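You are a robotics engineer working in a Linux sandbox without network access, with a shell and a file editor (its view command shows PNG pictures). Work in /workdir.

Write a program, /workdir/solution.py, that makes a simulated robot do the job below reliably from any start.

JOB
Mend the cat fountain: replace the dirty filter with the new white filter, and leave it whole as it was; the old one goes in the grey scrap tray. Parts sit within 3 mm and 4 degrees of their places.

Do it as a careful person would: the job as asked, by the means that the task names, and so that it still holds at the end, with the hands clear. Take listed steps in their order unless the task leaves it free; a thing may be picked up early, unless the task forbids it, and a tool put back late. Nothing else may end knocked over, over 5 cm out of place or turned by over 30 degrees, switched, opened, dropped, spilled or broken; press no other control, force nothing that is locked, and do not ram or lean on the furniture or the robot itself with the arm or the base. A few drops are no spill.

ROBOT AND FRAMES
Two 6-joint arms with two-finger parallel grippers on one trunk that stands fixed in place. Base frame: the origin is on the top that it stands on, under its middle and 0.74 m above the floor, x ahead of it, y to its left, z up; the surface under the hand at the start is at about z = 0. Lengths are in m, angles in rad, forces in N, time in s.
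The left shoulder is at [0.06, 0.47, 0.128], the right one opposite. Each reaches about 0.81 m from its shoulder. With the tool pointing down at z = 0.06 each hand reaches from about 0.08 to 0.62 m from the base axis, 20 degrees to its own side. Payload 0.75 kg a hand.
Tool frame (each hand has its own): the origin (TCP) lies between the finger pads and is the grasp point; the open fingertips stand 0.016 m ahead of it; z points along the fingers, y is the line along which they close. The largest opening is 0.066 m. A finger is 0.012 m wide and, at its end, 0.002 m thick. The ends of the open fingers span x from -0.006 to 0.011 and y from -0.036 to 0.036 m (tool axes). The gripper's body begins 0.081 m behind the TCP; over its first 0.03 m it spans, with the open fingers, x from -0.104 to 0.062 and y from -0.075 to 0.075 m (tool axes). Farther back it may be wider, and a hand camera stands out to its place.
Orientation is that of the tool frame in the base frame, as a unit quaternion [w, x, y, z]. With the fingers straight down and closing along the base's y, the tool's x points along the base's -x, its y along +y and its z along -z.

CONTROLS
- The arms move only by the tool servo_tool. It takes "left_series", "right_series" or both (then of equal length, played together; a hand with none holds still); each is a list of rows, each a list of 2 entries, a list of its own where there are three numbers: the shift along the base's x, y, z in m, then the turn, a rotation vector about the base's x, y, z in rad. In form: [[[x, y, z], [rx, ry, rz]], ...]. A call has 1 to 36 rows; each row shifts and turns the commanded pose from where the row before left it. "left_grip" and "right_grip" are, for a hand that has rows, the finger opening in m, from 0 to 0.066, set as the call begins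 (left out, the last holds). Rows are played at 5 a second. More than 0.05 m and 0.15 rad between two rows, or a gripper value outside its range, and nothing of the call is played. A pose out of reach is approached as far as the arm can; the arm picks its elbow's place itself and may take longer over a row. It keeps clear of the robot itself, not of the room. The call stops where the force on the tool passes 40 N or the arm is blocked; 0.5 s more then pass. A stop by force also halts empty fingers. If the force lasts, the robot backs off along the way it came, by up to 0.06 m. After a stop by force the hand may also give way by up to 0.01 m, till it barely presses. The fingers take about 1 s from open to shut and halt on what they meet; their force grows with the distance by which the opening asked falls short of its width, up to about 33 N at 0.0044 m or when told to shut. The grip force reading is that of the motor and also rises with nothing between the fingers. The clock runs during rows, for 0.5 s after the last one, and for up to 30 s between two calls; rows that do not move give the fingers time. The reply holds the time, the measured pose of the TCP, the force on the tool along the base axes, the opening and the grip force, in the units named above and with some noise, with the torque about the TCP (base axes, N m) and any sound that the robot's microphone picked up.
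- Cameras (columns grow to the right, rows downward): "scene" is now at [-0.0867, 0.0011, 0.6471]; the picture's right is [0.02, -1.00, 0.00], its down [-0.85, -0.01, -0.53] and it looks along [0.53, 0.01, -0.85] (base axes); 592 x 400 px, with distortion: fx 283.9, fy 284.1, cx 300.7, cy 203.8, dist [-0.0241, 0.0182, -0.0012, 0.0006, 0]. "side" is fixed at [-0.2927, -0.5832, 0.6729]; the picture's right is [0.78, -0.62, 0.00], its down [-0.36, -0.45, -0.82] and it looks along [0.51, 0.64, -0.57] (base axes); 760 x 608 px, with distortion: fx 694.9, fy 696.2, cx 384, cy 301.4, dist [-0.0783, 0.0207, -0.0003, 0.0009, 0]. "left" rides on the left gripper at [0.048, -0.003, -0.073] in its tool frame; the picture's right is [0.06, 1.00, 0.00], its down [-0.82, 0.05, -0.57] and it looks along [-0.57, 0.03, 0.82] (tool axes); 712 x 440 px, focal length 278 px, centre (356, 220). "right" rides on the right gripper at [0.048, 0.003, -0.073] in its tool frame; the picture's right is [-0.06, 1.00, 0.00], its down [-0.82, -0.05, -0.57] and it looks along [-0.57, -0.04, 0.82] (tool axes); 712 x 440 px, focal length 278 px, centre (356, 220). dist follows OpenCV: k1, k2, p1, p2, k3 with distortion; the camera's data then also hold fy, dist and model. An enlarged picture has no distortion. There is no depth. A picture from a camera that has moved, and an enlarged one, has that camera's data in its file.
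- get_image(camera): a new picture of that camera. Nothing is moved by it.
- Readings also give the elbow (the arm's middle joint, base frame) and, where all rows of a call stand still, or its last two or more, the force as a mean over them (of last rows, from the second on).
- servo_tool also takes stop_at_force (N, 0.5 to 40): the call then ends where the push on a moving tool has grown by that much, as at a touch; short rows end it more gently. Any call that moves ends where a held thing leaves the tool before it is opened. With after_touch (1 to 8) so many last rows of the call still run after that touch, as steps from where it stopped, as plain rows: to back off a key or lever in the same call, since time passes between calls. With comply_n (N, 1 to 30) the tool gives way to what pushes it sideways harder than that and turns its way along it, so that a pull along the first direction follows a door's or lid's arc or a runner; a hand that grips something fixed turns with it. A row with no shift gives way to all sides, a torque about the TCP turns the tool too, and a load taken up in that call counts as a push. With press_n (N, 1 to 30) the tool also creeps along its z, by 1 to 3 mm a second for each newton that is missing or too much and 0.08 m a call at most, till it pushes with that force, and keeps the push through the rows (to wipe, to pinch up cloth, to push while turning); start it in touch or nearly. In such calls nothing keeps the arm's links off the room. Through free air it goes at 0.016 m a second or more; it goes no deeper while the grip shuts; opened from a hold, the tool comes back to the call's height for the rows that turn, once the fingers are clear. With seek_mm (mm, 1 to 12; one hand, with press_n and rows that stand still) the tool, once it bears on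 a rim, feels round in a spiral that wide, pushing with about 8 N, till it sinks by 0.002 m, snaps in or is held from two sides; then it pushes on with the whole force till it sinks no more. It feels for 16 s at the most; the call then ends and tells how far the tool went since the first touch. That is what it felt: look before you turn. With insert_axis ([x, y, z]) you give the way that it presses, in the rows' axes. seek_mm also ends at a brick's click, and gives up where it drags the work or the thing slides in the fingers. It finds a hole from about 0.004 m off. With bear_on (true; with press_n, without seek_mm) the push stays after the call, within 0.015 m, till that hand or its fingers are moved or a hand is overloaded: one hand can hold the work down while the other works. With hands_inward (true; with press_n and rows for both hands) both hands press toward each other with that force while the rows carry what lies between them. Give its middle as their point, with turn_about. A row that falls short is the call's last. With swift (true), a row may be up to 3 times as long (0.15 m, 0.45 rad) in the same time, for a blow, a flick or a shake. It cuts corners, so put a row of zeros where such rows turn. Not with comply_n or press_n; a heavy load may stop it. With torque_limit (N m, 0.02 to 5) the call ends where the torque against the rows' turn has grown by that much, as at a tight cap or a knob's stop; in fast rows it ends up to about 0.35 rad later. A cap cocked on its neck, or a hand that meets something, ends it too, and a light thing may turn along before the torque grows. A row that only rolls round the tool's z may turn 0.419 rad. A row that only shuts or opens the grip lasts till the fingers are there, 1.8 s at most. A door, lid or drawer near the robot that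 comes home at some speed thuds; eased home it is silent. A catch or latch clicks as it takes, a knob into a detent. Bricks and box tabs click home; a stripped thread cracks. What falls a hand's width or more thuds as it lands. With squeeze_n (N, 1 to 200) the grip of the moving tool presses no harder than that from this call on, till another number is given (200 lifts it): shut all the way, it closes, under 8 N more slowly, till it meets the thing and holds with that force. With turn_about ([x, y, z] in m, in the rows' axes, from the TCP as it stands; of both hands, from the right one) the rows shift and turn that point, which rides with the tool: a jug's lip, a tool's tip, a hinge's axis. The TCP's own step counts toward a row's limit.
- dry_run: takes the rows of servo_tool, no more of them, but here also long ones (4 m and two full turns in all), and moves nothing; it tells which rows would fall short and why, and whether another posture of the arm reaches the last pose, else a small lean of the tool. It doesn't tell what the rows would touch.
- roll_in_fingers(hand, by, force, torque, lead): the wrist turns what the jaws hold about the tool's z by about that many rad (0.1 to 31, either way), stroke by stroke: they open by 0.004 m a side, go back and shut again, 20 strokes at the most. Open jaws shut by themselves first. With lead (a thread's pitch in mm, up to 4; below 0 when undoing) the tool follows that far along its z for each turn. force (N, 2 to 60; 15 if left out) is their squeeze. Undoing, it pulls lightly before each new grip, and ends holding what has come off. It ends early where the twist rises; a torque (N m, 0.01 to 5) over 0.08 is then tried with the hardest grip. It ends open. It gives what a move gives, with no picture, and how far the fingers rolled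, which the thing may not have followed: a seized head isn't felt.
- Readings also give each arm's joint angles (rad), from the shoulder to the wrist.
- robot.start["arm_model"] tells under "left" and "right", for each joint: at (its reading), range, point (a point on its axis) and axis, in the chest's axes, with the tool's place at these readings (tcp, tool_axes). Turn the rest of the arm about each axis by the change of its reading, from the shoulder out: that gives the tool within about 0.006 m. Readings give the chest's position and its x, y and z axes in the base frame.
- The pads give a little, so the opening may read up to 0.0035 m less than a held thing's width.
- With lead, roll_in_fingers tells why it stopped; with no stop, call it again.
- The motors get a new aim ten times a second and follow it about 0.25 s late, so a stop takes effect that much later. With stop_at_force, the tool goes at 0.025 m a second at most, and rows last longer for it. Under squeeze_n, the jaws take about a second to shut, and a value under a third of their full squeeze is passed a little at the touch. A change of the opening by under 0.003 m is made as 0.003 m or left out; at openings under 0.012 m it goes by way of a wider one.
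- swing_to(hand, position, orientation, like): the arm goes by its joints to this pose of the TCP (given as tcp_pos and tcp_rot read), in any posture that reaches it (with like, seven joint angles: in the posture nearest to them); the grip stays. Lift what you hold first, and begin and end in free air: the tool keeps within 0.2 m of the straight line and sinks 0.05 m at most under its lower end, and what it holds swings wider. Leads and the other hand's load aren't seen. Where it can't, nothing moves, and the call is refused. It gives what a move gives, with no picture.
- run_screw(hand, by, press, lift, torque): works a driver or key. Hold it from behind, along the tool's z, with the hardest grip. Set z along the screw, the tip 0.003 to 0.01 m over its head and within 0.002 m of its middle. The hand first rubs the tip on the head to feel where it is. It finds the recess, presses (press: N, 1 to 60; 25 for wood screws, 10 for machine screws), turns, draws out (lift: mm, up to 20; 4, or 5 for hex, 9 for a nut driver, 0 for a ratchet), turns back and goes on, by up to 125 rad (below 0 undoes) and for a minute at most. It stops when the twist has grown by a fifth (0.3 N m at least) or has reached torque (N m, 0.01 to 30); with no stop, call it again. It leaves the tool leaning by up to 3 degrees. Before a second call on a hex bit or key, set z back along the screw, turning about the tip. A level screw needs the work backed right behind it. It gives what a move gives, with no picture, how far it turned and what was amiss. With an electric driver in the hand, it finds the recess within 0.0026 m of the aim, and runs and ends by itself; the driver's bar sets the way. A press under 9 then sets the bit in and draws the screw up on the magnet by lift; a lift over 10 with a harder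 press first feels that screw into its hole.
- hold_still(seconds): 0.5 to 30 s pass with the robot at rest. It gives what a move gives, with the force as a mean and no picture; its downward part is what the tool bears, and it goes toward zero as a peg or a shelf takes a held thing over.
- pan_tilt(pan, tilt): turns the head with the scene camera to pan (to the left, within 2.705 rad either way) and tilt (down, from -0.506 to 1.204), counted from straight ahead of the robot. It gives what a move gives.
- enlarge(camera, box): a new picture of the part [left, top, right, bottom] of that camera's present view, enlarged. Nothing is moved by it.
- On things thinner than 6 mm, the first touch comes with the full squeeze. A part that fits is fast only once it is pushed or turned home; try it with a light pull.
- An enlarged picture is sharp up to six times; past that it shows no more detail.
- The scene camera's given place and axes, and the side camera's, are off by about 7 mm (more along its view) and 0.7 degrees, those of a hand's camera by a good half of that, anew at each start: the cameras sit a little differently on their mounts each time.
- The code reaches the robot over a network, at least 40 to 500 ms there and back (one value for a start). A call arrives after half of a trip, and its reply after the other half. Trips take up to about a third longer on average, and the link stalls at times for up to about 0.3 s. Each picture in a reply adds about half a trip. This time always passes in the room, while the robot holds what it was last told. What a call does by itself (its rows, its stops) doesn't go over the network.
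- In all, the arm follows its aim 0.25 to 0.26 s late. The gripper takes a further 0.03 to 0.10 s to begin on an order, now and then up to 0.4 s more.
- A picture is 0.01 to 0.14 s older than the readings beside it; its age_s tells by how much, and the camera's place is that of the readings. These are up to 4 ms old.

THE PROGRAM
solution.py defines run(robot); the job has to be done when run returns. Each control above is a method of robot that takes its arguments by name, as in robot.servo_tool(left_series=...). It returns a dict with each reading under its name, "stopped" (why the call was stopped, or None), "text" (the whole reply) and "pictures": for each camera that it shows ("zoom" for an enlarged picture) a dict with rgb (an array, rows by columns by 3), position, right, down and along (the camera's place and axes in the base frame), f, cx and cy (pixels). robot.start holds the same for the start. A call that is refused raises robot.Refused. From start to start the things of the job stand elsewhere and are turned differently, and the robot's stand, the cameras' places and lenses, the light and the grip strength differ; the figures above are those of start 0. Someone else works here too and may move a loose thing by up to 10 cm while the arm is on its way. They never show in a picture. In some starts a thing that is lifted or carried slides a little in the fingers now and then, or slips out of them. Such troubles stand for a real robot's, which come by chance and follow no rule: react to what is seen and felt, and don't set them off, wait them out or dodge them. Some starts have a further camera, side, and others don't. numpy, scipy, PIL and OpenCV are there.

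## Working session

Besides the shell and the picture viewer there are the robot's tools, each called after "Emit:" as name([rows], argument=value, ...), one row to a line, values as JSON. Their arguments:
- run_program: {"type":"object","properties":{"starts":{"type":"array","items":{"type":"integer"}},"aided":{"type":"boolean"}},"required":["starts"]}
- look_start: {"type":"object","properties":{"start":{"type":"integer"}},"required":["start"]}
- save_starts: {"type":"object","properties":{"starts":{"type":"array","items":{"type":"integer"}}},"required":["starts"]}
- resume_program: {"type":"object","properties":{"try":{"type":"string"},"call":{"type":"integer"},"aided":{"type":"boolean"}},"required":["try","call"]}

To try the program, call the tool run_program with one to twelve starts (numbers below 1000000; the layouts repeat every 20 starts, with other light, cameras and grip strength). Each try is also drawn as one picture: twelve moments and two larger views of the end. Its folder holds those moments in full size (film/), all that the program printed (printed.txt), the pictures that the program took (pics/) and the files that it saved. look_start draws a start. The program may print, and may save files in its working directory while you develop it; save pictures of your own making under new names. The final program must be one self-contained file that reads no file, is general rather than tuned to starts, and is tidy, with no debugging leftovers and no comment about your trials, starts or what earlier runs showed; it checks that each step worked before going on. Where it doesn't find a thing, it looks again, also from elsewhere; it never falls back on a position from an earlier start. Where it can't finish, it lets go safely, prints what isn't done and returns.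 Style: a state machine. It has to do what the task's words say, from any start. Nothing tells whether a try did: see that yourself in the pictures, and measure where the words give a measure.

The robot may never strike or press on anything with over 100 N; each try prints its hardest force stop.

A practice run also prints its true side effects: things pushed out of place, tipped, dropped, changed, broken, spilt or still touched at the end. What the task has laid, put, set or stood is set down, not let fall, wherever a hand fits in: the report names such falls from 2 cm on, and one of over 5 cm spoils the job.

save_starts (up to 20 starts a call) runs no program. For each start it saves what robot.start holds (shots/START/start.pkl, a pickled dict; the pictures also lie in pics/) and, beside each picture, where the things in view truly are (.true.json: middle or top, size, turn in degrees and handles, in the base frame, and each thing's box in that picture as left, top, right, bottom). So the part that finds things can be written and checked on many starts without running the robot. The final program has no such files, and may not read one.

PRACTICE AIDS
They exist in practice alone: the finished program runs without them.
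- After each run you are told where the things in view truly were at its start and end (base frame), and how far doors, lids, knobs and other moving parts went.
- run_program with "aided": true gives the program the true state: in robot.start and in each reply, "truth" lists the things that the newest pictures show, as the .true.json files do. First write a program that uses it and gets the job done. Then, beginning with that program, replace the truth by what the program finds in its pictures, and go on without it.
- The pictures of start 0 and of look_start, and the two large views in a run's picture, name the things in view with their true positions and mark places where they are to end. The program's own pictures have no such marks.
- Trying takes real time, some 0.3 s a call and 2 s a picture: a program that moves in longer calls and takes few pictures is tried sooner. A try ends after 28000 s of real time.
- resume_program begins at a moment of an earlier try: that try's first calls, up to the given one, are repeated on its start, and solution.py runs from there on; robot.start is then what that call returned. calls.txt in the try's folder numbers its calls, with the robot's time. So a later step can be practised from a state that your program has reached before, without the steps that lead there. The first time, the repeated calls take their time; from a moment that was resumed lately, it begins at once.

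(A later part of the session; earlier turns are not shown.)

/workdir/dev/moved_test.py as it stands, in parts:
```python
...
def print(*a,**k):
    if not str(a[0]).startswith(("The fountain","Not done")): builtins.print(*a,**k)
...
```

```bash
cd /workdir; sed -n 355,368p runs/034_start49/calls.txt | cut -c1-600; grep -n "ALIGN" -A8 -B8 runs/034_start49/log.txt | cut -c1-260 | tail -60; cat dev/wrap.py
```

```text
355 524.9 s servo_tool
356 526.3 s servo_tool
357 527.8 s servo_tool
358 529.2 s servo_tool
359 530.6 s servo_tool
360 531.9 s servo_tool
361 533.1 s servo_tool
362 534.4 s servo_tool
363 535.4 s servo_tool
364 536.4 s servo_tool
365 538.5 s servo_tool
366 540.9 s servo_tool
367 542.3 s servo_tool
368 544.4 s servo_tool
240-        step #294 z 102.0 off (-0.4 1.0 -0.6) F [-0.1, -0.3, 3.3] white (226.0 181.0 73.5) y-90 t0
241-        step #295 z 96.0 off (0.0 0.6 0.2) F [0.2, -0.2, 3.1] white (227.0 180.0 68.5) y-90 t0
242-        step #296 z 90.0 off (-0.2 0.5 0.0) F [0.4, 0.0, 2.0] white (227.0 180.0 61.5) y-90 t0
243-        step #297 z 87.0 off (0.1 0.1 0.1) F [0.8, -0.6, 2.6] white (227.0 180.0 59.5) y-90 t0
244-        step #298 z 84.0 off (0.4 0.1 0.0) F [0.7, -0.5, 2.8] white (227.0 180.0 55.5) y-90 t0
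245-        step #299 z 81.0 off (0.2 0.2 0.9) F [1.3, -0.5, 2.9] white (227.0 180.0 53.5) y-90 t0
246-        step #300 z 78.0 off (0.0 -0.2 3.6) F [-2.2, 3.7, 17.4] white (227.0 179.0 53.5) y-90 t0
247-    #300 feel left reached 0.6 off (0.0 -0.2 0.6) F [-2.2, 3.7, 17.4] white (227.0 179.0 53.5) y-90 t0 | tank (226.0 180.0 0.5) y-90 t0
248:[446s #300] ALIGN white filter left lean 15 swerve -25 open 0.0274 white (227.0 179.0 53.5) y-90 t0
249-    #302 fit63 hand white d0.012 sh 0.82 n 123 at (232.5 186.3 50.3) yaw 30 tilt 0.1 vsguess (-0.1 0.4 -0.0) err (5.5 7.3 -3.2) 0.8s
250-[447s #302] RELEASE white filter left lean 15 swerve -25 open 0.0274 white (227.0 179.0 53.5) y-90 t0
251-    #307 fit64 hand white d0.01 sh 0.86 n 156 at (232.5 186.1 49.9) yaw 30 tilt 0.2 vsguess (-0.0 -0.2 -0.5) err (5.5 6.1 -3.6) 0.7s
252-[454s #307] SURVEY white filter left lean 15 swerve -25 open 0.066 white (227.0 180.0 53.5) y-90 t0
253-    #311 fit65 scene tank d0.03 sh 0.99 n 219 at (234.1 171.2 0.8) yaw 180 tilt 0.3 vsguess (-0.5 -0.3 0.8) err (8.1 -8.8 0.3) 0.0s
254-    #312 fit66 scene scrap d0.03 sh 1.00 n 120 at (289.3 -190.1 8.3) yaw -0 tilt 0.5 vsguess (-5.1 2.7 8.3) err (3.3 -11.1 7.8) 0.0s
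255-    #313 fit67 scene dirty d0.03 sh 0.89 n 209 at (291.1 -189.4 11.6) yaw 120 tilt 0.6 vsguess (-6.9 3.7 11.6) err (5.1 -11.4 7.1) 0.7s
256-    #314 fit68 scene dish d0.03 sh 0.93 n 283 at (340.4 491.3 3.3) yaw -114 tilt 0.6 vsguess (-2.2 -2.5 3.3) err (6.4 -9.7 3.3) 0.1s
--
292-        step #356 z 133.7 off (0.2 -0.3 0.5) F [-0.5, -0.6, 2.6] dish (226.0 180.0 105.0) y-90 t0
293-        step #357 z 127.7 off (-0.0 -0.4 0.7) F [0.2, -0.4, 2.5] dish (226.0 180.0 99.0) y-91 t0
294-        step #358 z 121.7 off (-0.1 0.1 -0.1) F [-0.8, -0.3, 0.6] dish (226.0 180.0 92.0) y-91 t0
295-        step #359 z 115.7 off (-0.0 0.4 -0.3) F [-0.4, 1.1, 0.2] dish (226.0 180.0 86.0) y-91 t0
296-        step #360 z 112.7 off (-0.1 0.3 -0.2) F [1.4, 0.2, 2.7] dish (226.0 180.0 83.0) y-91 t0
297-        step #361 z 109.7 off (-0.8 0.4 0.4) F [1.9, -0.6, 2.5] dish (226.0 180.0 81.0) y-90 t0
298-        step #362 z 106.7 off (-0.7 -0.2 2.9) F [-1.6, 2.3, 15.6] dish (226.0 180.0 81.0) y-90 t0
299-    #362 feel left reached -0.1 off (-0.7 -0.2 -0.1) F [-1.6, 2.3, 15.6] dish (226.0 180.0 81.0) y-90 t0 | tank (226.0 180.0 0.5) y-90 t0
300:[534s #362] ALIGN dish left lean 15 swerve 2 open 0.032 dish (226.0 180.0 81.0) y-90 t0
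301-    #363 STOPPED stopped in row 2 (left hand): the force on the tool passed its limit at 40 N (the readings are from after the stop); the commanded pose is now the measured one
302:ALIGN: the left arm stopped in row 2 (left hand): the force on the tool passed its limit at 40 N (the readings are from after the stop); the commanded pose is now the measured one
303-[535s #363] RECOVER dish left lean 15 swerve 2 open 0.033 dish (226.0 179.0 82.0) y-104 t1
304-[542s #367] SURVEY dish left lean 15 swerve 2 open 0.066 dish (226.0 180.0 81.0) y-104 t0
305-[549s #370] TRACE dish left lean 15 swerve 2 open 0.066 dish (226.0 180.0 81.0) y-104 t0
306-    #371 fit80 ASLANT dish mid (234.6 171.5 94.0) sh 0.94 n 286 at (231.3 169.6 84.8) axis [-0.0082  0.0065  0.9999] tilt 0.6 dish (226.0 180.0 81.0) y-104 t0 0.9s
307-    #371 SIGHTING scene dish sh 0.94 over False mid (235.1 171.7 92.9) tilt 1 true (226.0 180.0 98.0) t0
308-[549s #371] PLAN dish left lean 15 swerve 2 open 0.066 dish (226.0 180.0 81.0) y-104 t0
309-[549s #371] TAKE dish left lean 15 swerve 0 open 0.066 dish (226.0 180.0 81.0) y-104 t0
310-    #374 fit81 hand dish d0.07 sh 1.00 n 278 at (232.3 185.8 76.3) yaw -179 tilt 0.2 vsguess (-2.3 14.3 -4.7) err (6.3 5.8 -4.7) 0.1s
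--
380-        step #460 z 127.5 off (-0.3 0.9 -0.1) F [0.4, -0.6, 2.5] dish (225.0 181.0 98.0) y-90 t0
381-        step #461 z 121.5 off (-0.3 1.1 0.7) F [1.0, -1.8, 3.1] dish (225.0 181.0 93.0) y-90 t0
382-        step #462 z 115.5 off (-0.7 0.9 0.0) F [1.4, -0.4, 3.5] dish (225.0 181.0 86.0) y-90 t0
383-        step #463 z 112.5 off (-0.6 0.7 1.3) F [-1.0, 4.1, -2.4] dish (225.0 181.0 85.0) y-90 t0
384-        step #464 z 109.5 off (-0.5 1.0 0.7) F [-0.2, -1.9, 3.8] dish (225.0 181.0 81.0) y-90 t0
385-        step #465 z 106.5 off (-0.5 0.8 3.2) F [-3.2, 3.1, 3.5] dish (225.0 181.0 81.0) y-90 t0
386-        step #466 z 103.5 off (0.2 -0.2 6.1) F [-3.1, 4.9, 16.6] dish (226.0 179.0 81.0) y-89 t0
387-    #466 feel left reached 0.1 off (0.2 -0.2 0.1) F [-3.1, 4.9, 16.6] dish (226.0 179.0 81.0) y-89 t0 | tank (226.0 180.0 0.5) y-89 t0
388:[687s #466] ALIGN dish left lean 15 swerve -1 open 0.0317 dish (226.0 179.0 81.0) y-89 t0
389-    #468 fit101 hand dish d0.012 sh 0.97 n 149 at (231.5 185.9 76.8) yaw -179 tilt 0.1 vsguess (-0.8 0.4 -0.0) err (5.5 6.9 -4.2) 0.0s
390-[688s #468] RELEASE dish left lean 15 swerve -1 open 0.0317 dish (226.0 179.0 81.0) y-89 t0
391-    #473 fit102 hand dish d0.01 sh 0.98 n 199 at (231.8 185.7 76.6) yaw -179 tilt 0.1 vsguess (0.3 -0.2 -0.2) err (5.8 6.7 -4.4) 0.0s
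392-[696s #473] SURVEY dish left lean 15 swerve -1 open 0.0657 dish (226.0 179.0 81.0) y-89 t0
393-    #477 fit103 scene dish d0.03 sh 0.95 n 288 at (231.3 169.4 84.8) yaw -179 tilt 0.6 vsguess (-2.6 -2.0 3.8) err (5.3 -9.6 3.8) 0.0s
394-    #478 fit104 scene scrap d0.03 sh 1.00 n 120 at (289.3 -190.1 8.4) yaw -0 tilt 0.5 vsguess (-5.1 2.7 8.4) err (3.3 -11.1 7.9) 0.0s
395-    #479 fit105 scene dirty d0.03 sh 0.86 n 202 at (291.1 -189.4 11.6) yaw 120 tilt 0.6 vsguess (-6.9 3.6 11.6) err (5.1 -11.4 7.1) 0.8s
396-    #480 fit106 scene daisy d0.03 sh 0.99 n 83 at (55.6 208.7 5.5) yaw 149 tilt 0.5 vsguess (-1.2 -1.7 5.5) err (4.6 -10.3 5.5) 0.0s


# ---------------- development wrapper ----------------
import pickle, time, traceback
np.set_printoptions(precision=4, suppress=True, linewidth=220)
TN = {'dish': 'teal dish', 'tank': 'fountain tank', 'daisy': 'daisy spout', 'dirty filter': 'dirty filter', 'white filter': 'white filter', 'scrap tray': 'grey scrap tray'}
G = dict(link=None, calls=0, pics=0, fits=[], truth={})
import builtins
_LOG = []
def print(*a):
    line = ' '.join(map(str, a)); _LOG.append(line)
    if not line.startswith((' ', '[', 'fountain shift')): builtins.print(line[:400])
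def mm(v): return '(' + ' '.join(f'{x*1e3:.1f}' for x in v) + ')'
def tpos(part):
    t = G['truth'].get(TN[part.name])
    return None if t is None else np.array([*t['centre'][:2], t['centre'][2] - t['size'][2] / 2])
def tdesc(*parts):
    out = []
    for p in parts:
        t = G['truth'].get(TN[p.name])
        if t: out.append(f"{p.name[:5]} {mm(tpos(p))} y{t['yaw']:.0f} t{t['tilt']}")
    return ' | '.join(out)
_call = Link.call
def call(self, control, **a):
    r = _call(self, control, **a); G['calls'] += 1; G['pics'] += bool(r.get('pictures'))
    for t in r.get('truth') or []:
        if 'centre' in t: G['truth'][t['name']] = t
    if r.get('heard'): print(f"    #{G['calls']} heard", r['heard'])
    if r.get('stopped'): print(f"    #{G['calls']} STOPPED", r['stopped'])
    return r
Link.call = call
_pic = Link.picture
_init = View.__init__
def vinit(self, picture, camera=None):
    _init(self, picture, camera); self.picture = picture
View.__init__ = vinit
_loc = Part.locate
def locate(self, view, guess, distance, **k):
    t0 = time.process_time(); p = _loc(self, view, guess, distance, **k); t = tpos(self)
    cam = 'scene' if view.camera.pos[2] > 0.55 else 'hand'
    print(f"    #{G['calls']} fit{len(G['fits'])} {cam} {self.name[:5]} d{distance} sh {p.share:.2f} n {p.support} at {mm(p.pos)} yaw {np.degrees(p.yaw):.0f} tilt {np.degrees(p.tilt):.1f} vsguess {mm(p.pos-guess.pos)}" + (f" err {mm(p.pos-t)}" if t is not None else '') + f" {time.process_time()-t0:.1f}s")
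    pic = dict(view.picture); pic['rgb'] = cv2.imencode('.png', np.clip(pic['rgb'], 0, 255).round().astype(np.uint8))[1]
    G['fits'].append(dict(part=self.name, pic=pic, cam=(view.camera.pos, view.camera.rot), guess=(guess.pos, guess.rot), distance=distance, k=k, pose=(p.pos, p.rot), share=p.share, support=p.support, truth=dict(G['truth']), call=G['calls']))
    return p
Part.locate = locate
_asl = Part.locate_aslant
def aslant(self, view, middle, distance):
    t0 = time.process_time(); p = _asl(self, view, middle, distance)
    print(f"    #{G['calls']} fit{len(G['fits'])} ASLANT {self.name[:5]} mid {mm(middle)} sh {p.share:.2f} n {p.support} at {mm(p.pos)} axis {p.axis} tilt {np.degrees(p.tilt):.1f} {tdesc(self)} {time.process_time()-t0:.1f}s")
    pic = dict(view.picture); pic['rgb'] = cv2.imencode('.png', np.clip(pic['rgb'], 0, 255).round().astype(np.uint8))[1]
    G['fits'].append(dict(part=self.name, pic=pic, cam=(view.camera.pos, view.camera.rot), guess=(middle, np.eye(3)), distance=distance, k={}, pose=(p.pos, p.rot), share=p.share, support=p.support, truth=dict(G['truth']), call=G['calls'], aslant=True))
    return p
Part.locate_aslant = aslant
_feel = Arm.feel_down
def feel(self, target, heights, up=UP):
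    r = _feel(self, target, heights, up)
    print(f"    #{G['calls']} feel {self.name} reached {r if r is None else round(r*1e3,1)} off {mm(self.tool.pos-target.pos)} F {self.reading('force')} {tdesc(G['job'].part, TANK)}")
    return r
Arm.feel_down = feel
_sink = Arm.sink_to
def sink(self, target, heights, up=UP):
    _sink(self, target, heights, up)
    print(f"    #{G['calls']} sunk {self.name} off {mm(self.tool.pos-target.pos-up*heights[-1])} ang {np.degrees(turn_vector(self.tool.rot@target.rot.T)).round(1)} {tdesc(G['job'].part, TANK)}")
Arm.sink_to = sink
_move = Arm.move
def move(self, target, **k):
    _move(self, target, **k)
    if k.get('free') is False: print(f"        step #{G['calls']} z {target.pos[2]*1e3:.1f} off {mm(self.tool.pos-target.pos)} F {self.reading('force')} {tdesc(G['job'].part)}")
Arm.move = move
_push = Arm.push
def push(self, force, **k):
    r = _push(self, force, **k)
    print(f"      push {self.name} {mm(self.tool.pos)} F {self.reading('force')} {tdesc(DAISY, DISH, TANK)}")
    return r
Arm.push = push
_cal = Arm.calibrate
def cal(self):
    r = _cal(self); print('    calibrate', self.name, r, self.mount and mm(self.mount.pos - self.given_mount.pos)); return r
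Arm.calibrate = cal
for _s in State:
    if hasattr(Job, _s.name.lower()):
        def _w(f, name):
            def g(self):
                G['job'] = self
                print(f"[{self.link.state['time_s']:.0f}s #{G['calls']}] {name} {self.part and self.part.name} {self.hand and self.hand.name} lean {round(np.degrees(self.lean))} swerve {round(np.degrees(self.swerve))} open {self.hand and self.hand.reading('opening')} {tdesc(self.part) if self.part else ''}")
                return f(self)
            return g
        setattr(Job, _s.name.lower(), _w(getattr(Job, _s.name.lower()), _s.name))
_run = run
def run(robot):
    for t in robot.start.get('truth') or []:
        if 'centre' in t: G['truth'][t['name']] = t
    try: _run(robot)
    except Exception: print(traceback.format_exc())
    print(' calls', G['calls'], 'pics', G['pics'], 'cpu', time.process_time()); print(' ', tdesc(TANK, NEW, DISH, DAISY, OLD, TRAY)); open('log.txt', 'w').write('\n'.join(_LOG) + '\n')
    pickle.dump(G['fits'], open('fits.pkl', 'wb'))
_ff = Scene.find_fallen
def ff(self, part, below):
    r = _ff(self, part, below); t = G['truth'].get(TN[part.name])
    print(f"    #{G['calls']} SIGHTING {self.camera} {part.name} sh {r[0]:.2f} over {r[1].overturned} mid {mm(r[2](UP*0.015))} tilt {np.degrees(r[2].tilt):.0f} true {t and mm(t['centre'])} t{t and t['tilt']}")
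    return r
Scene.find_fallen = ff
_fl = Scene.facing_label
def fl(self, tank):
    r = _fl(self, tank); t = G['truth'].get('fountain tank')
    print(f"    LABEL {np.degrees(r.yaw):.1f} true {t and t['yaw']} yaws { {k: round(np.degrees(v), 1) for k, v in G['job'].yaws.items()} }")
    return r
Scene.facing_label = fl
```

```bash
cd /workdir; cat src/00_head.py src/10_view.py
```

```text
"""Mend the cat fountain: swap the dirty filter for the white one and rebuild it."""
from contextlib import suppress
from copy import copy
from dataclasses import dataclass, replace
from enum import Enum, auto
from functools import partial
from itertools import product
from typing import Callable

import cv2
import numpy as np
from scipy import ndimage
from scipy.spatial.transform import Rotation

UP = np.array([0.0, 0.0, 1.0])
ZERO = np.zeros(3)
TABLE_COLOUR = np.array([159.0, 117.0, 72.0])


def turn(vector):
    return Rotation.from_rotvec(vector).as_matrix()


def turn_vector(matrix):
    return Rotation.from_matrix(matrix).as_rotvec()


def unit(v):
    return v / np.linalg.norm(v)


def flat(v):
    return np.array([v[0], v[1], 0.0])


def at_height(v, z):
    return np.array([v[0], v[1], z])


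def lattice(xs, ys, zs):
    return np.stack(np.meshgrid(xs, ys, zs), -1).reshape(-1, 3)


def turn_between(a, b):
    """The smallest rotation that takes direction a to direction b."""
    axis = np.cross(a, b)
    size = np.linalg.norm(axis)
    return np.eye(3) if size < 1e-9 else turn(axis / size * np.arctan2(size, a @ b))


def wrap(angle, period=2 * np.pi):
    return (angle + period / 2) % period - period / 2


def tool_axes(heading, lean, roll=0.0):
    """Fingers down, tipped by lean towards heading, then rolled about themselves."""
    return turn(UP * heading) @ turn([0, -lean, 0]) @ np.diag([-1.0, 1.0, -1.0]) @ turn(UP * roll)


class Pose:
    """A place with axes. For a part: the middle of its foot, with z up its axis."""

    def __init__(self, pos, rot=np.eye(3)):
        self.pos, self.rot = np.array(pos, float), rot
        self.support = self.in_view = 0

    def __call__(self, local):
        return self.pos + np.asarray(local) @ self.rot.T

    def __matmul__(self, other):
        return Pose(self(other.pos), self.rot @ other.rot)

    def inverse(self):
        return Pose(-self.pos @ self.rot, self.rot.T)

    def local(self, point):
        return (point - self.pos) @ self.rot

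    def shifted(self, shift):
        return Pose(self.pos + shift, self.rot)

    def spun(self, angle):
        return Pose(self.pos, self.rot @ turn(UP * angle))

    def nudged(self, change):
        return Pose(self.pos + change[:3], turn(change[3:]) @ self.rot)

    @property
    def share(self):
        return min(self.support / max(self.in_view, 1), 1.0)

    @property
    def axis(self):
        return self.rot[:, 2]

    @property
    def tilt(self):
        return np.arccos(np.clip(self.axis[2], -1, 1))

    @property
    def upright(self):
        return self.tilt < 0.1

    @property
    def yaw(self):
        level = turn_between(self.axis, UP) @ self.rot
        return np.arctan2(level[1, 0], level[0, 0])


def robot_mask(r, g, b):
    """The black shapes that reach in from the picture's border."""
    top = np.maximum(np.maximum(r, g), b)
    black = (top < 62) & (top - np.minimum(np.minimum(r, g), b) < 10 + 0.22 * top)
    labels = ndimage.label(cv2.morphologyEx(black.astype(np.uint8), cv2.MORPH_OPEN, np.ones((7, 7), np.uint8)))[0]
    border = np.setdiff1d(np.r_[labels[0], labels[-1], labels[:, 0], labels[:, -1]], 0)
    return cv2.dilate(np.isin(labels, border).astype(np.uint8), np.ones((7, 7), np.uint8))


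CHANNELS = {
    "teal": lambda r, g, b: g - r,
    "white": lambda r, g, b: np.minimum(r, b),
    "yellow": lambda r, g, b: g - b,
    "grey": lambda r, g, b: b - r,
    "slate": lambda r, g, b: -(r + 2 * np.abs(g - r)) / 4,
    "wood": lambda r, g, b: (r - b) / (r + b + 20),
    "pale": lambda r, g, b: b / (g + 40),
    "light": lambda r, g, b: (r + g + b) / 3,
    "dark": lambda r, g, b: -(r + g + b) / 3,
    "robot": robot_mask,
}


def colour_gains(rgb):
    """The factors that undo a camera's brightness and colour cast, from how it shows the wooden table."""
    wood = CHANNELS["wood"](*np.moveaxis(cv2.blur(rgb.astype(np.float32), (5, 5)), -1, 0))
    return TABLE_COLOUR / np.median(rgb[wood > np.percentile(wood, 88) - 0.12], 0)


def camera_of(picture):
    axes = np.array([picture["right"], picture["down"], picture["along"]], float)
    return Pose(picture["position"], Rotation.from_matrix(axes.T).as_matrix())


class View:
    """A picture with its camera."""

    def __init__(self, picture, camera=None):
        self.rgb = cv2.GaussianBlur(picture["rgb"].astype(np.float32), (0, 0), 0.6)
        self.size = np.array(self.rgb.shape[1::-1])
        self.given_camera = camera_of(picture)
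        self.camera = camera or self.given_camera
        self.focal = np.array([picture["f"], picture.get("fy", picture["f"])])
        self.centre = np.array([picture["cx"], picture["cy"]]) - 0.5
        self.distortion = np.array(picture.get("dist", np.zeros(5)), float)
        self.black_hides = True   # whether black shapes are taken to be in front of what is sought
        self.more_channels = ""   # further channels in which any edge may show
        self._channels = {}

    def changes_since(self, earlier):
        """This view with all that looks as in an earlier one painted over in the table's colour."""
        changed = (np.abs(self.rgb - earlier.rgb).max(-1) > 14).astype(np.uint8)
        changed = cv2.dilate(cv2.morphologyEx(changed, cv2.MORPH_OPEN, np.ones((3, 3))), np.ones((3, 3)))
        view = copy(self)
        view.rgb, view._channels = np.where(changed[..., None], self.rgb, TABLE_COLOUR), {}
        return view

    def project(self, points):
        local = self.camera.local(points)
        xy = local[..., :2] / np.maximum(local[..., 2:], 1e-3)
        if self.distortion.any():
            k1, k2, p1, p2, k3 = self.distortion
            x, y = xy[..., 0], xy[..., 1]
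            r2 = np.minimum(x * x + y * y, 4.0)
            radial = 1 + r2 * (k1 + r2 * (k2 + r2 * k3))
            xy = np.stack([x * radial + 2 * p1 * x * y + p2 * (r2 + 2 * x * x),
                           y * radial + 2 * p2 * x * y + p1 * (r2 + 2 * y * y)], -1)
        return xy * self.focal + self.centre

    def within(self, pixels):
        return np.all((pixels > 2) & (pixels < self.size - 3), -1)

    def unhidden(self, pixels):
        return self.within(pixels) & (self.sample("robot", pixels) * self.black_hides < 0.3)

    def sample(self, channel, pixels):
        """Values of a grey picture in which one material stands out."""
        if channel not in self._channels:
            self._channels[channel] = CHANNELS[channel](*np.moveaxis(self.rgb, -1, 0)).astype(np.float32)
        return ndimage.map_coordinates(self._channels[channel], np.moveaxis(pixels, -1, 0)[::-1],
                                       order=1, mode="nearest")

    def contrast(self, channels, inside, outside, cap):
        """How much more the pixels inside show of a material than those outside, from -1 to 1."""
        names = f"{channels} {self.more_channels}".split()
        step = np.max([self.sample(name, inside) - self.sample(name, outside) for name in names], 0)
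        return np.clip(step / cap, -1, 1)


class Edges:
    """Points on edges of a part, each with the way along the edge and the way out of the material."""

    def __init__(self, channels, points, along, outward, contrast=8.0, reach=np.inf):
        self.channels, self.points, self.along, self.outward = channels, points, along, outward
        self.contrast, self.reach = contrast, reach

    def strength(self, view, pose, gap, shifts=ZERO):
        inside, outside = (view.project(pose(self.points + side * gap * self.outward) + shifts) for side in (-1, 1))
        return view.contrast(self.channels, inside, outside, 3 * self.contrast).mean(-1)


def spokes_of(count):
    angles = np.arange(count) * 2 * np.pi / count
    return np.stack([np.cos(angles), np.sin(angles), 0 * angles], -1)


def circle(channels, radius, height, count, inward=False, **options):
    out = spokes_of(count)
    return Edges(channels, out * radius + UP * height, np.cross(UP, out), -out if inward else out, **options)


def disc_outline(channels, radius, bottom, top, eye, count, **options):
    """A disc's outline: the top edge where the wall faces away from the eye, else the bottom edge."""
    edges = circle(channels, radius, top, count, **options)
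    edges.points[edges.outward @ eye > radius, 2] = bottom
    return edges


def cylinder_sides(channels, radius, bottom, top, eye, count, **options):
    spread = np.arccos(radius / max(np.hypot(eye[0], eye[1]), radius))
    angles = np.repeat(np.arctan2(eye[1], eye[0]) + np.array([-spread, spread]), count)
    out = np.stack([np.cos(angles), np.sin(angles), 0 * angles], -1)
    heights = np.tile(np.linspace(bottom, top, count), 2)[:, None]
    return Edges(channels, out * radius + UP * heights, np.tile(UP, (2 * count, 1)), out, **options)


def radial_bars(channels, count, radii, half_width, height, **options):
    """Both sides of thin bars that run out from the middle."""
    out = np.repeat(spokes_of(count), 2 * len(radii), 0)
    side = np.cross(UP, out) * np.tile([1, -1], count * len(radii))[:, None]
    middle = out * np.tile(np.repeat(radii, 2), count)[:, None] + UP * height
    return Edges(channels, middle + side * half_width, out, side, **options)


def straight_edges(channels, lines, count, **options):
    """Edges from lines, each given by its two ends and the way out of the material."""
    first, last, outward = (np.repeat(column, count, 0) for column in np.moveaxis(np.array(lines, float), 1, 0))
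    shares = np.tile((np.arange(count) + 1) / (count + 1), len(lines))[:, None]
    return Edges(channels, first + shares * (last - first), last - first, outward, **options)


def find_edges(view, pose, edges, span):
    """Search across each predicted edge: gives the points, normals and pixels found, and how many are in view."""
    pixels = view.project(pose(edges.points))
    along = view.project(pose(edges.points + 1e-4 * edges.along)) - pixels
    outward = view.project(pose(edges.points + 1e-4 * edges.outward)) - pixels
    normals = along[:, ::-1] * [1, -1] / (np.linalg.norm(along, axis=1, keepdims=True) + 1e-12)
    normals *= np.where(np.sum(normals * outward, 1) < 0, -1, 1)[:, None]
    span = min(span, edges.reach)
    offsets = np.arange(-np.ceil(span) - 1.5, np.ceil(span) + 1.6, 0.5)
    track = pixels[:, None] + offsets[:, None] * normals[:, None]
    profiles = np.array([view.sample(name, track) for name in f"{edges.channels} {view.more_channels}".split()])
    fall, offsets = (profiles[..., :-4] - profiles[..., 4:]).max(0), offsets[2:-2]
    clear = view.unhidden(track[:, 2:-2])
    score = fall * clear * np.exp(-0.5 * (offsets / span) ** 2)
    rows, best = np.arange(len(pixels)), 1 + np.argmax(score[:, 1:-1], 1)
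    before, peak, after = fall[rows, best - 1], fall[rows, best], fall[rows, best + 1]
    shift = np.clip(0.5 * (before - after) / np.minimum(before - 2 * peak + after, -1e-6), -1.5, 1.5)
    found = pixels + (offsets[best] + 0.5 * shift)[:, None] * normals
    good = clear[rows, best] & (peak > edges.contrast)
    return edges.points[good], normals[good], found[good], int(clear[:, len(offsets) // 2].sum())


def fit_pose(view, model, pose, spans, axis, tilt_spread, height_spread):
    """Fit a part's pose to its edges with ever narrower searches, drawn towards an axis and its first height.

    The pose comes back with the counts of the edge points that are in view and of those that support it.
    """
    height = pose.pos[2]
    for span in spans:
        found = [find_edges(view, pose, edges, span) for edges in model(pose.local(view.camera.pos))]
        points, normals, pixels = (np.concatenate([f[i] for f in found]) for i in range(3))
        scale = max(0.25 * span, 0.6)

        def errors(p):
            priors = np.r_[np.cross(axis, p.axis) / tilt_spread, (p.pos[2] - height) / height_spread]
            return np.r_[np.sum((view.project(p(points)) - pixels) * normals, 1), priors * 2 * scale]

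        for _ in range(3):
            error = errors(pose)
            weight = np.r_[1 / np.sqrt(1 + (error[:-4] / scale) ** 2), np.ones(4)]
            jac = np.stack([errors(pose.nudged(1e-5 * e)) - error for e in np.eye(6)], 1) * weight[:, None] / 1e-5
            damping = np.diag([1e4] * 3 + [1e2] * 3) * scale ** 2
            pose = pose.nudged(-np.linalg.solve(jac.T @ jac + damping, jac.T @ (error * weight)))
    pose.support = int(np.sum(np.abs(errors(pose)[:-4]) < 1.2))
    pose.in_view = sum(f[3] for f in found)
    return pose
```

```bash
cd /workdir; cat src/12_parts.py src/30_scene.py
```

```text
def dish_model(eye):
    return [disc_outline("teal", 0.086, 0.0094, 0.018, eye, 96, contrast=12),
            radial_bars("dark", 24, [0.054, 0.060, 0.066], 0.00105, 0.011, reach=4),
            circle("dark", 0.05, 0.011, 24, inward=True, reach=4),
            circle("dark", 0.0702, 0.011, 24, reach=4),
            circle("dark", 0.0077, 0.034, 16, reach=4)]


def tank_model(eye):
    tip = circle("teal", 0.0022, 0.127, 16)
    far = np.argsort(tip.outward @ eye)[:6]
    return [circle("white", 0.0857, 0.0863, 96, contrast=6),
            circle("light", 0.0824, 0.0863, 96, inward=True, contrast=6, reach=4),
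            cylinder_sides("teal", 0.0068, 0.094, 0.111, eye, 12, contrast=15),
            Edges("teal", tip.points[far], tip.along[far], tip.outward[far], contrast=15)]


def filter_model(channels, eye):
    return [disc_outline(channels, 0.062, 0.0, 0.012, eye, 96, contrast=6),
            circle(channels + " light", 0.062, 0.012, 48, contrast=6),
            radial_bars("light", 6, np.linspace(0.03, 0.055, 5), 0.0012, 0.012, contrast=4, reach=3),
            circle("dark", 0.00765, 0.031, 32, reach=6)]


def overturned_filter_model(channels, eye):
    return [disc_outline(channels, 0.062, 0.019, 0.031, eye, 96, contrast=6),
            circle(channels + " light", 0.062, 0.031, 48, contrast=6),
            circle("light", 0.0149, 0.031, 24, contrast=4, reach=3),
            circle("dark", 0.00765, 0.031, 32, reach=6)]


def petals(height):
    out = np.repeat(spokes_of(8), 7, 0)
    angles = np.tile(np.radians(np.linspace(-60, 60, 7)), 8)[:, None]
    normals = out * np.cos(angles) + np.cross(UP, out) * np.sin(angles)
    return Edges("white", 0.0211 * out + 0.0076 * normals + height * UP, np.cross(UP, normals), normals, contrast=10)


def daisy_model(eye):
    return [petals(0.0092),
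            cylinder_sides("yellow", 0.0133, 0.015, 0.021, eye, 6, contrast=15),
            circle("dark", 0.00285, 0.028, 16, contrast=5, reach=5)]


def overturned_daisy_model(_eye):
    return [petals(0.0188),
            circle("yellow", 0.0096, 0.028, 16, reach=4),
            circle("dark", 0.0052, 0.028, 16, reach=5)]


def tray_model(_eye):
    lines = []
    for sign in (-1, 1):
        lines += [[[sign * 0.09, -0.08, 0.035], [sign * 0.09, 0.08, 0.035], [sign, 0, 0]],
                  [[-0.075, sign * 0.095, 0.035], [0.075, sign * 0.095, 0.035], [0, sign, 0]]]
    corners = circle("grey light", 0.016, 0.035, 24)
    corners.points += np.sign(corners.outward) * [0.074, 0.079, 0]
    return [straight_edges("grey light", lines, 24), corners]


@dataclass(eq=False)
class Part:
    """What the robot knows of a thing: its looks, and how it is gripped and seated."""

    name: str
    model: Callable                      # its edges as seen from an eye in its own axes; outlines come first
    radius: float
    blob: tuple                          # colour channels, a radius inside, a radius outside, and their height
    period: float = 0.0                  # the turn after which it looks the same
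    pattern: int = 0                     # which of its edges show that turn; those before are outlines
    grip: float = 0.0                    # height of the grip above its foot
    width: float = 0.0                   # width between the fingers
    play: float = 0.022                  # how much wider the fingers open to come free of it
    seat: float = 0.0                    # height of its foot in the fountain
    paleness: tuple = (-np.inf, np.inf)  # the range that tells the two filters apart
    aside: tuple = (0.0, 0.0, 0.0)       # how far its axis lies off the middle of the grip, in the tool's axes
    overturned: bool = False
    other_side: "Part" = None
    height: float = 0.0

    @property
    def right_way_up(self):
        return self.other_side if self.overturned else self

    def may_overturn(self, height, **looks):
        """Describe the part as it is when it stands on its head."""
        self.height = height
        self.other_side = replace(self, overturned=True, other_side=self, **looks)

    def turned_over(self, pose):
        """A pose of this side as one of the other side."""
        return pose @ Pose(UP * self.height, np.diag([1.0, -1.0, -1.0]))

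    def right_shade(self, view, pixels):
        paleness = view.sample("pale", pixels)
        return (paleness > self.paleness[0]) & (paleness < self.paleness[1])

    def candidates(self, view, guess, distance, heights, count):
        """The places around a guess where a blob of the part's size and colour shows best, each with its score."""
        channels, inner, outer, level = self.blob
        step = np.clip(distance / 12, 0.002, 0.006)
        line = np.arange(-distance, distance + 1e-6, step)
        shifts = lattice(line, line, heights)
        shifts = shifts[np.hypot(shifts[:, 0], shifts[:, 1]) < distance + step]
        inside, outside = (view.project(guess(spokes_of(32) * radius + UP * level) + shifts[:, None])
                           for radius in (inner, outer))
        clear = view.unhidden(inside) & view.unhidden(outside)
        contrast = view.contrast(channels, inside, outside, 40) * self.right_shade(view, inside)
        score = np.sum(contrast * clear, 1) / (clear.sum(1) + 8)
        for _ in range(count):
            best = shifts[np.argmax(score)]
            yield guess.shifted(best), score.max()
            score[np.linalg.norm(shifts - best, axis=1) < 0.003 + 0.07 * distance] = -1

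    def slanted_candidates(self, view, middle, distance, heights):
        """The best place around a middle for each way that the part may lean: level first, then the clearest."""
        slants = [np.eye(3)] + [turn(axis * tilt) for tilt in (0.45, 0.8, 1.15) for axis in spokes_of(10)]
        guesses = (Pose(middle - rot[:, 2] * self.blob[3], rot) for rot in slants)
        scored = [next(self.candidates(view, guess, distance, heights, 1)) for guess in guesses]
        return [pose for pose, _ in sorted(scored, key=lambda pair: (not pair[0].upright, -pair[1]))]

    def best_spin(self, view, pose):
        edges = self.model(pose.local(view.camera.pos))[self.pattern]
        spins = [pose.spun(share * self.period) for share in np.arange(-12, 12) / 24]
        return max(spins, key=lambda spun: edges.strength(view, spun, 0.0012))

    def refine(self, view, start, tilt_spread, height_spread):
        """A fit by way of each outline: first the outline, then the pattern's turn, then all edges."""
        pixels = view.focal[0] / np.linalg.norm(start.pos - view.camera.pos)
        spans = np.maximum(pixels * self.radius * np.array([0.12, 0.07, 0.035]), 3)
        priors = (start.axis, tilt_spread, height_spread)
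        if self.period and self.pattern == 0:
            start = self.best_spin(view, start)
        for outline in range(max(self.pattern, 1)):
            pose = fit_pose(view, lambda eye: [self.model(eye)[outline]], start, spans, *priors)
            if self.period:
                pose = self.best_spin(view, pose)
            yield fit_pose(view, self.model, pose, [spans[1], spans[2], 4, 3, 2], *priors)

    def best_of(self, view, fits):
        """The best supported fit. It loses its support if the face there has the wrong colour."""
        best = max(fits, key=lambda fit: fit.support * fit.share)
        face = view.project(best(spokes_of(32) * self.blob[1] + UP * self.blob[3]))
        face = face[view.unhidden(face)]
        if self.right_shade(view, face).sum() <= len(face) / 2:
            best.support = 0
        return best

    def locate(self, view, guess, distance, tilt_spread=0.06, height_spread=0.015):
        """The pose near a guess that fits a close view best."""
        fits = [fit_pose(view, self.model, guess, [8, 5, 4, 3, 2], guess.axis, tilt_spread, height_spread)]
        for start, _ in self.candidates(view, guess, distance, np.linspace(-1, 1, 5) * height_spread, 14):
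            if any(fit.share > 0.93 and fit.support > 50 for fit in fits):
                break
            fits += self.refine(view, start, tilt_spread, height_spread)
        return self.best_of(view, fits)

    def locate_aslant(self, view, middle, distance):
        """The pose near a middle that fits a close view best, however the part leans."""
        starts = self.slanted_candidates(view, middle, distance, np.linspace(-1, 1, 3) * distance)
        return self.best_of(view, [fit for start in starts[:16] for fit in self.refine(view, start, 0.5, 0.04)])


TANK = Part("tank", tank_model, 0.086, ("white", 0.080, 0.091, 0.086))
TRAY = Part("scrap tray", tray_model, 0.12, ("slate", 0.075, 0.135, 0.035), np.pi)
OLD = Part("dirty filter", partial(filter_model, "yellow teal"), 0.062, ("yellow teal", 0.057, 0.067, 0.009),
           np.pi / 3, 2, grip=0.0245, width=0.030, seat=0.054, paleness=(0.0, 0.62))
NEW = Part("white filter", partial(filter_model, "white"), 0.062, ("white", 0.057, 0.067, 0.008),
           np.pi / 3, 2, grip=0.0245, width=0.030, seat=0.054, paleness=(0.62, 2.0))
DISH = Part("dish", dish_model, 0.086, ("teal", 0.081, 0.091, 0.013),
            np.pi / 12, 1, grip=0.026, width=0.034, seat=0.081)
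DAISY = Part("daisy", daisy_model, 0.029, ("white", 0.021, 0.032, 0.01),
             np.pi / 4, 0, grip=0.0235, width=0.0265, seat=0.117)

# An overturned daisy is gripped by its socket, an overturned filter between its hole and its rim.
DAISY.may_overturn(0.028, model=overturned_daisy_model, blob=("white", 0.021, 0.032, 0.019), grip=0.0305, width=0.022)
for pad in (OLD, NEW):
    pad.may_overturn(0.031, model=partial(overturned_filter_model, pad.blob[0]), blob=(*pad.blob[:3], 0.027),
                     period=0.0, grip=0.032, width=0.059, play=0.003, aside=(0.0023, 0.0343, 0.0))


def find_fingers(view):
    """How far the open fingers lie from where a hand camera's data put them, and how clearly they show."""
    lines = []
    for side in (-1, 1):
        near, far = [0.0092, side * 0.033, 0.016], [-0.0012, side * 0.033, 0.016]
        lines += [[near, far, [0, -side, 0]], [far, [-0.0109, side * 0.033, -0.04], [0, -side, 0]],
                  [near, [0.0161, side * 0.0384, -0.01], [1, 0, 0.3]]]
    edges, shift = straight_edges("dark", lines, 8, contrast=14), ZERO
    for step, count in ((0.002, 8), (0.0006, 4)):
        line = np.arange(-count, count + 1) * step
        shifts = shift + lattice(line, line, line)
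        strength = edges.strength(view, Pose(ZERO), step, shifts[:, None])
        shift = shifts[np.argmax(strength)]
    return shift, strength.max()


class Scene:
    """The table as a camera above it shows it: that of the head, unless another is named."""

    MIDDLE = np.array([0.25, 0.0, 0.0])
    POLE = np.array([0.02, 0.0, 0.0])

    def __init__(self, link, camera="scene", view=None):
        self.link, self.camera, self.view = link, camera, view
        self.head = tuple(link.robot.start["head pan, tilt"])
        self.orderly = None  # the last view in which all things were accounted for
        self.rise = 0.0      # how much higher things truly stand than the camera's data put them

    def refresh(self):
        self.view = View(self.link.picture(self.camera))

    def turn_head(self, pan, tilt):
        self.link.call("pan_tilt", pan=pan, tilt=tilt)
        self.refresh()

    def close_up(self, point, half_height):
        """An enlarged picture around a point, or None if the point is out of view."""
        view = self.view
        middle = view.project(point)
        if not view.within(middle):
            return None
        half = half_height * view.focal[0] / view.camera.local(point)[2] * view.size / view.size[1]
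        box = np.r_[np.maximum(middle - half, 0), np.minimum(middle + half, view.size)]
        picture = self.link.picture(self.camera, box.round().astype(int).tolist())
        return View(picture, view.camera @ view.given_camera.inverse() @ camera_of(picture))

    def slid(self, part, fit, rise):
        """A fit, slid along the line of sight."""
        ray = fit(UP * part.blob[3]) - self.view.camera.pos
        return fit.shifted(ray * rise / ray[2])

    def measure(self, part, guess):
        """The best fit in a close-up around a guess, stood level at the guess's height."""
        view = self.close_up(guess(UP * part.blob[3]), part.radius + 0.04)
        if view is None:
            return Pose(guess.pos)
        fit = part.locate(view, guess, 0.03, tilt_spread=0.02, height_spread=0.012)
        rise = guess.pos[2] - fit.pos[2]
        pose = Pose(self.slid(part, fit, rise).pos, turn(UP * fit.yaw))
        pose.support, pose.in_view = fit.support * (abs(rise) < 0.035), fit.in_view
        if pose.share > 0.8:
            self.rise = (self.rise + rise) / 2
        return pose

    def confirm(self, part, guess):
        pose = self.measure(part, guess)
        return pose if pose.share > 0.55 and pose.support >= 40 else None

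    def facing_label(self, tank):
        """The tank's place, turned the way that the teal label on its wall faces."""
        out = spokes_of(720)
        out = out[out @ (self.view.camera.pos - tank.pos) > 1.3 * TANK.radius]
        wall = tank.pos + TANK.radius * out + UP * np.linspace(0.025, 0.055, 4)[:, None, None]
        x, y, _ = np.clip(self.view.sample("teal", self.view.project(wall)), 0, 15).sum(0) @ out
        return Pose(tank.pos, turn(UP * np.arctan2(y, x)))

    def has_moved(self, part, place):
        """Whether a part has left its place, as far as it can be seen past a hand."""
        pose = self.measure(part, place)
        if pose.in_view < 40:
            return False
        return pose.share < 0.25 or np.linalg.norm(pose.pos - place.pos) > 0.008

    def find(self, part, height, known):
        """Look for a part that stands at a height: where it was, all over the table, and with the head turned."""
        found = known and self.confirm(part, Pose(at_height(known.pos, height), known.rot))
        turned = False
        for head in (None, (0.0, 1.2), (0.8, 1.0), (-0.8, 1.0)):
            if found:
                break
            if head:
                self.turn_head(*head)
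                turned = True
            guesses = part.candidates(self.view, Pose(self.MIDDLE + UP * height), 0.55, [0.0], 4)
            found = next(filter(None, (self.confirm(part, guess) for guess, _ in guesses)), None)
        if turned:
            self.turn_head(*self.head)
        return found

    def spots_to_search(self, part, below):
        """A point below where a part fell, then the spots around it that have changed and look most like the part."""
        yield below + UP * part.blob[3]
        tried, view = [], self.view.changes_since(self.orderly) if self.orderly else self.view
        for guess in part.slanted_candidates(view, flat(below), 0.25, [0.015, 0.06, 0.105]):
            middle = guess(UP * part.blob[3])
            if len(tried) < 6 and all(np.linalg.norm(view.project(middle) - pixel) > 10 for pixel in tried):
                tried.append(view.project(middle))
                yield middle

    def find_fallen(self, part, below):
        """Look for a part at any height and however it leans: gives how well it shows, its upper side and its pose."""
        side, best = part, Pose(below)
        for middle in self.spots_to_search(part, below):
            view = self.close_up(middle, part.radius + 0.04)
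            for tried in filter(None, (part, part.other_side) if view else ()):
                fit = tried.locate_aslant(view, middle, 0.025)
                lowest = fit(UP * tried.blob[3])[2] + self.rise - tried.radius * np.sin(fit.tilt)
                if fit.support > best.support and lowest > -0.025:
                    side, best = tried, fit
            if best.share > 0.7:
                break
        place = self.slid(side, best, self.rise)
        if place.axis[2] < 0 and side.other_side:
            side, place = side.other_side, side.turned_over(place)
        return best.share, side, place

    def free_spots(self, part, taken):
        """Spots of bare table where a part and the hand have room, each with the room to spare."""
        spots = lattice(np.arange(0.06, 0.46, 0.01), np.arange(-0.5, 0.505, 0.01), [0.0])
        room = np.linalg.norm(spots - self.POLE, axis=1) - 0.14
        for thing, place in taken:
            needed = max(0.16 if thing is TANK else thing.radius + 0.05, thing.radius + part.radius)
            room = np.minimum(room, np.linalg.norm(spots - flat(place.pos), axis=1) - needed)

        def wood(points):
            pixels = self.view.project(points)
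            return np.where(self.view.within(pixels), self.view.sample("wood", pixels), -1)

        radius = max(part.radius, 0.06)
        usual = np.percentile(wood(spots), 70)
        for margin in (0.0, 0.02):
            ring = np.concatenate([spokes_of(24) * (radius + margin), spokes_of(12) * radius / 2, [ZERO]])
            bare = np.all(wood(spots[:, None] + ring) > 0.6 * usual, 1)
            room = np.where(bare, room, np.minimum(room, margin))
        return spots[room > 0.015], room[room > 0.015]
```

```bash
cd /workdir; ls runs/034_start49 runs/034_start49/film | head -40; cat > solution.py <<'EOF'
def run(robot):
    print(robot.start["text"][:2500])
EOF
grep -n "LABEL" runs/034_start208/log.txt | cut -c1-200; grep -n "ALIGN" -A4 runs/034_start208/log.txt | cut -c1-220
```

```text
runs/034_start49:
calls.txt
film
film.png
fits.pkl
log.txt
pics
printed.txt
solution.py

runs/034_start49/film:
00_0s.png
01_34s.png
02_80s.png
03_117s.png
04_163s.png
05_243s.png
06_333s.png
07_487s.png
08_549s.png
09_614s.png
10_744s.png
11_785s.png
7:    LABEL -175.6 true -85.0 yaws {}
73:    LABEL -175.2 true -85.0 yaws {0.117: np.float64(1.0)}
112:    LABEL -175.2 true -85.0 yaws {0.117: np.float64(1.0), 0.081: np.float64(353.1)}
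156:    LABEL -175.2 true -85.0 yaws {0.117: np.float64(1.0), 0.081: np.float64(353.1), 0.054: np.float64(330.3)}
251:    LABEL -175.4 true -85.0 yaws {0.117: np.float64(1.0), 0.081: np.float64(353.1), 0.054: np.float64(330.3)}
308:    LABEL -175.3 true -85.0 yaws {0.117: np.float64(1.0), 0.081: np.float64(353.1), 0.054: np.float64(330.3)}
359:    LABEL -175.7 true -85.0 yaws {0.117: np.float64(1.0), 0.081: np.float64(353.1), 0.054: np.float64(330.3)}
404:    LABEL -175.7 true -85.0 yaws {0.117: np.float64(1.0), 0.081: np.float64(353.1), 0.054: np.float64(330.3)}
204:[357s #248] ALIGN white filter left lean 22 swerve -25 open 0.0283 white (217.0 -114.0 53.5) y-85 t0
205-    #250 fit52 hand white d0.012 sh 0.00 n 0 at (211.6 -123.1 51.5) yaw 37 tilt 0.1 vsguess (-0.1 0.2 0.3) err (-5.4 -9.1 -2.0) 0.8s
206:ALIGN: the white filter does not show in the fingers
207-[358s #250] RECOVER white filter left lean 22 swerve -25 open 0.0283 white (217.0 -114.0 53.5) y-85 t0
208-[364s #254] SURVEY white filter left lean 22 swerve -25 open 0.0659 white (217.0 -113.0 53.5) y-85 t0
209-[374s #257] TRACE white filter left lean 22 swerve -25 open 0.0659 white (217.0 -113.0 53.5) y-85 t0
210-    #258 fit53 ASLANT white mid (213.1 -104.7 62.0) sh 0.77 n 181 at (220.1 -106.5 42.4) axis [-0.0041 -0.0006  1.    ] tilt 0.2 white (217.0 -113.0 53.5) y-85 t0 1.5s
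--
298:[532s #362] ALIGN white filter right lean 22 swerve -5 open 0.0267 white (217.0 -113.0 53.5) y-86 t0
299-    #364 fit76 hand white d0.012 sh 0.72 n 70 at (213.6 -106.5 53.4) yaw -145 tilt 0.5 vsguess (0.0 -0.1 0.1) err (-2.4 6.5 -0.1) 0.8s
300-[533s #364] RELEASE white filter right lean 22 swerve -5 open 0.0267 white (216.0 -113.0 53.5) y-86 t0
301-    #369 fit77 hand white d0.01 sh 0.78 n 129 at (214.6 -107.3 53.4) yaw -146 tilt 0.5 vsguess (0.9 -0.8 -0.0) err (-1.4 5.7 -0.1) 0.7s
302-[540s #369] SURVEY white filter right lean 22 swerve -5 open 0.0657 white (216.0 -113.0 53.5) y-86 t0
--
350:[616s #424] ALIGN dish right lean 15 swerve -3 open 0.0325 dish (217.0 -113.0 81.0) y-168 t0
351-    #426 fit93 hand dish d0.012 sh 0.97 n 154 at (215.4 -107.1 80.1) yaw -168 tilt 0.3 vsguess (0.3 -0.4 -0.3) err (-0.6 5.9 -0.9) 0.0s
352-[616s #426] RELEASE dish right lean 15 swerve -3 open 0.0325 dish (216.0 -113.0 81.0) y-168 t0
353-    #431 fit94 hand dish d0.01 sh 0.97 n 192 at (216.1 -107.3 79.9) yaw -168 tilt 0.4 vsguess (0.7 -0.2 -0.2) err (0.1 5.7 -1.1) 0.0s
354-[622s #431] SURVEY dish right lean 15 swerve -3 open 0.0655 dish (216.0 -113.0 81.0) y-168 t0
```

Emit:
resume_program(try="034_start49", call=363, aided=true)

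```text
start 49: the program ran to its end; ended at 535 s after 0 calls; force stops 1, the hardest at 40 N; side effects: cf dish is still touched; picture: runs/035_start49/film.png
truly, at the start (base frame, m): fountain tank middle [0.226, 0.179, 0.064], turned -91.0 degrees; white filter middle [0.276, 0.326, 0.016], turned -90.0 degrees; teal dish middle [0.226, 0.179, 0.098], turned -91.0 degrees; daisy spout middle [0.226, 0.179, 0.131], turned -91.0 degrees; scrap top [0.286, -0.179, 0.004], turned -90.0 degrees; leaflet middle [0.52, 0.175, 0.133], turned -91.0 degrees; grey scrap tray middle [0.286, -0.179, 0.018], turned -90.0 degrees
truly, at the end (base frame, m): fountain tank middle [0.226, 0.18, 0.064], turned -89.0 degrees; white filter middle [0.226, 0.18, 0.069], turned -89.0 degrees; teal dish middle [0.226, 0.179, 0.099], turned -104.0 degrees; daisy spout middle [0.051, 0.219, 0.014], turned -120.0 degrees; dirty filter middle [0.286, -0.178, 0.02], turned -119.0 degrees; scrap top [0.286, -0.179, 0.004], turned -90.0 degrees; leaflet middle [0.52, 0.175, 0.133], turned -91.0 degrees; grey scrap tray middle [0.286, -0.179, 0.018], turned -90.0 degrees
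time_s: 535.4
left_tcp_pos: [0.23, 0.1858, 0.1093]
left_tcp_rot: [0.105, 0.497, 0.859, -0.062]
left_force: [-0.9, 0.0, -1.5]
left_torque: [-0.09, -0.02, 0.03]
left_opening: 0.033
left_finger_force: 33.0
left_joint angles: [1.026, -0.154, 0.0, 2.175, 0.012, 0.878, -0.031]
left_elbow: [0.0669, 0.459, 0.4341]
right_tcp_pos: [0.3107, -0.4702, 0.2524]
right_tcp_rot: [0.158, -0.006, 0.987, 0.007]
right_force: [-0.3, 0.4, 0.2]
right_torque: [0.0, -0.01, 0.02]
right_opening: 0.0657
right_finger_force: 0.1
right_joint angles: [-0.019, -0.564, 0.0, 2.039, 0.023, 1.351, -0.033]
right_elbow: [-0.0499, -0.4678, 0.4128]
left joints allow a turn about the tool's z of: [2.967, -2.967]
chest position: [0.0, 0.0001, 0.128]
chest axes: [[1.0, 0.0, 0.0], [0.0, 1.0, 0.0], [0.0, 0.0, 1.0]]
head pan, tilt: [0.112, 0.96]
stops so far: 1, the hardest at 40 N
stopped in row 2 (left hand): the force on the tool passed its limit at 40 N (the readings are from after the stop); the commanded pose is now the measured one
```

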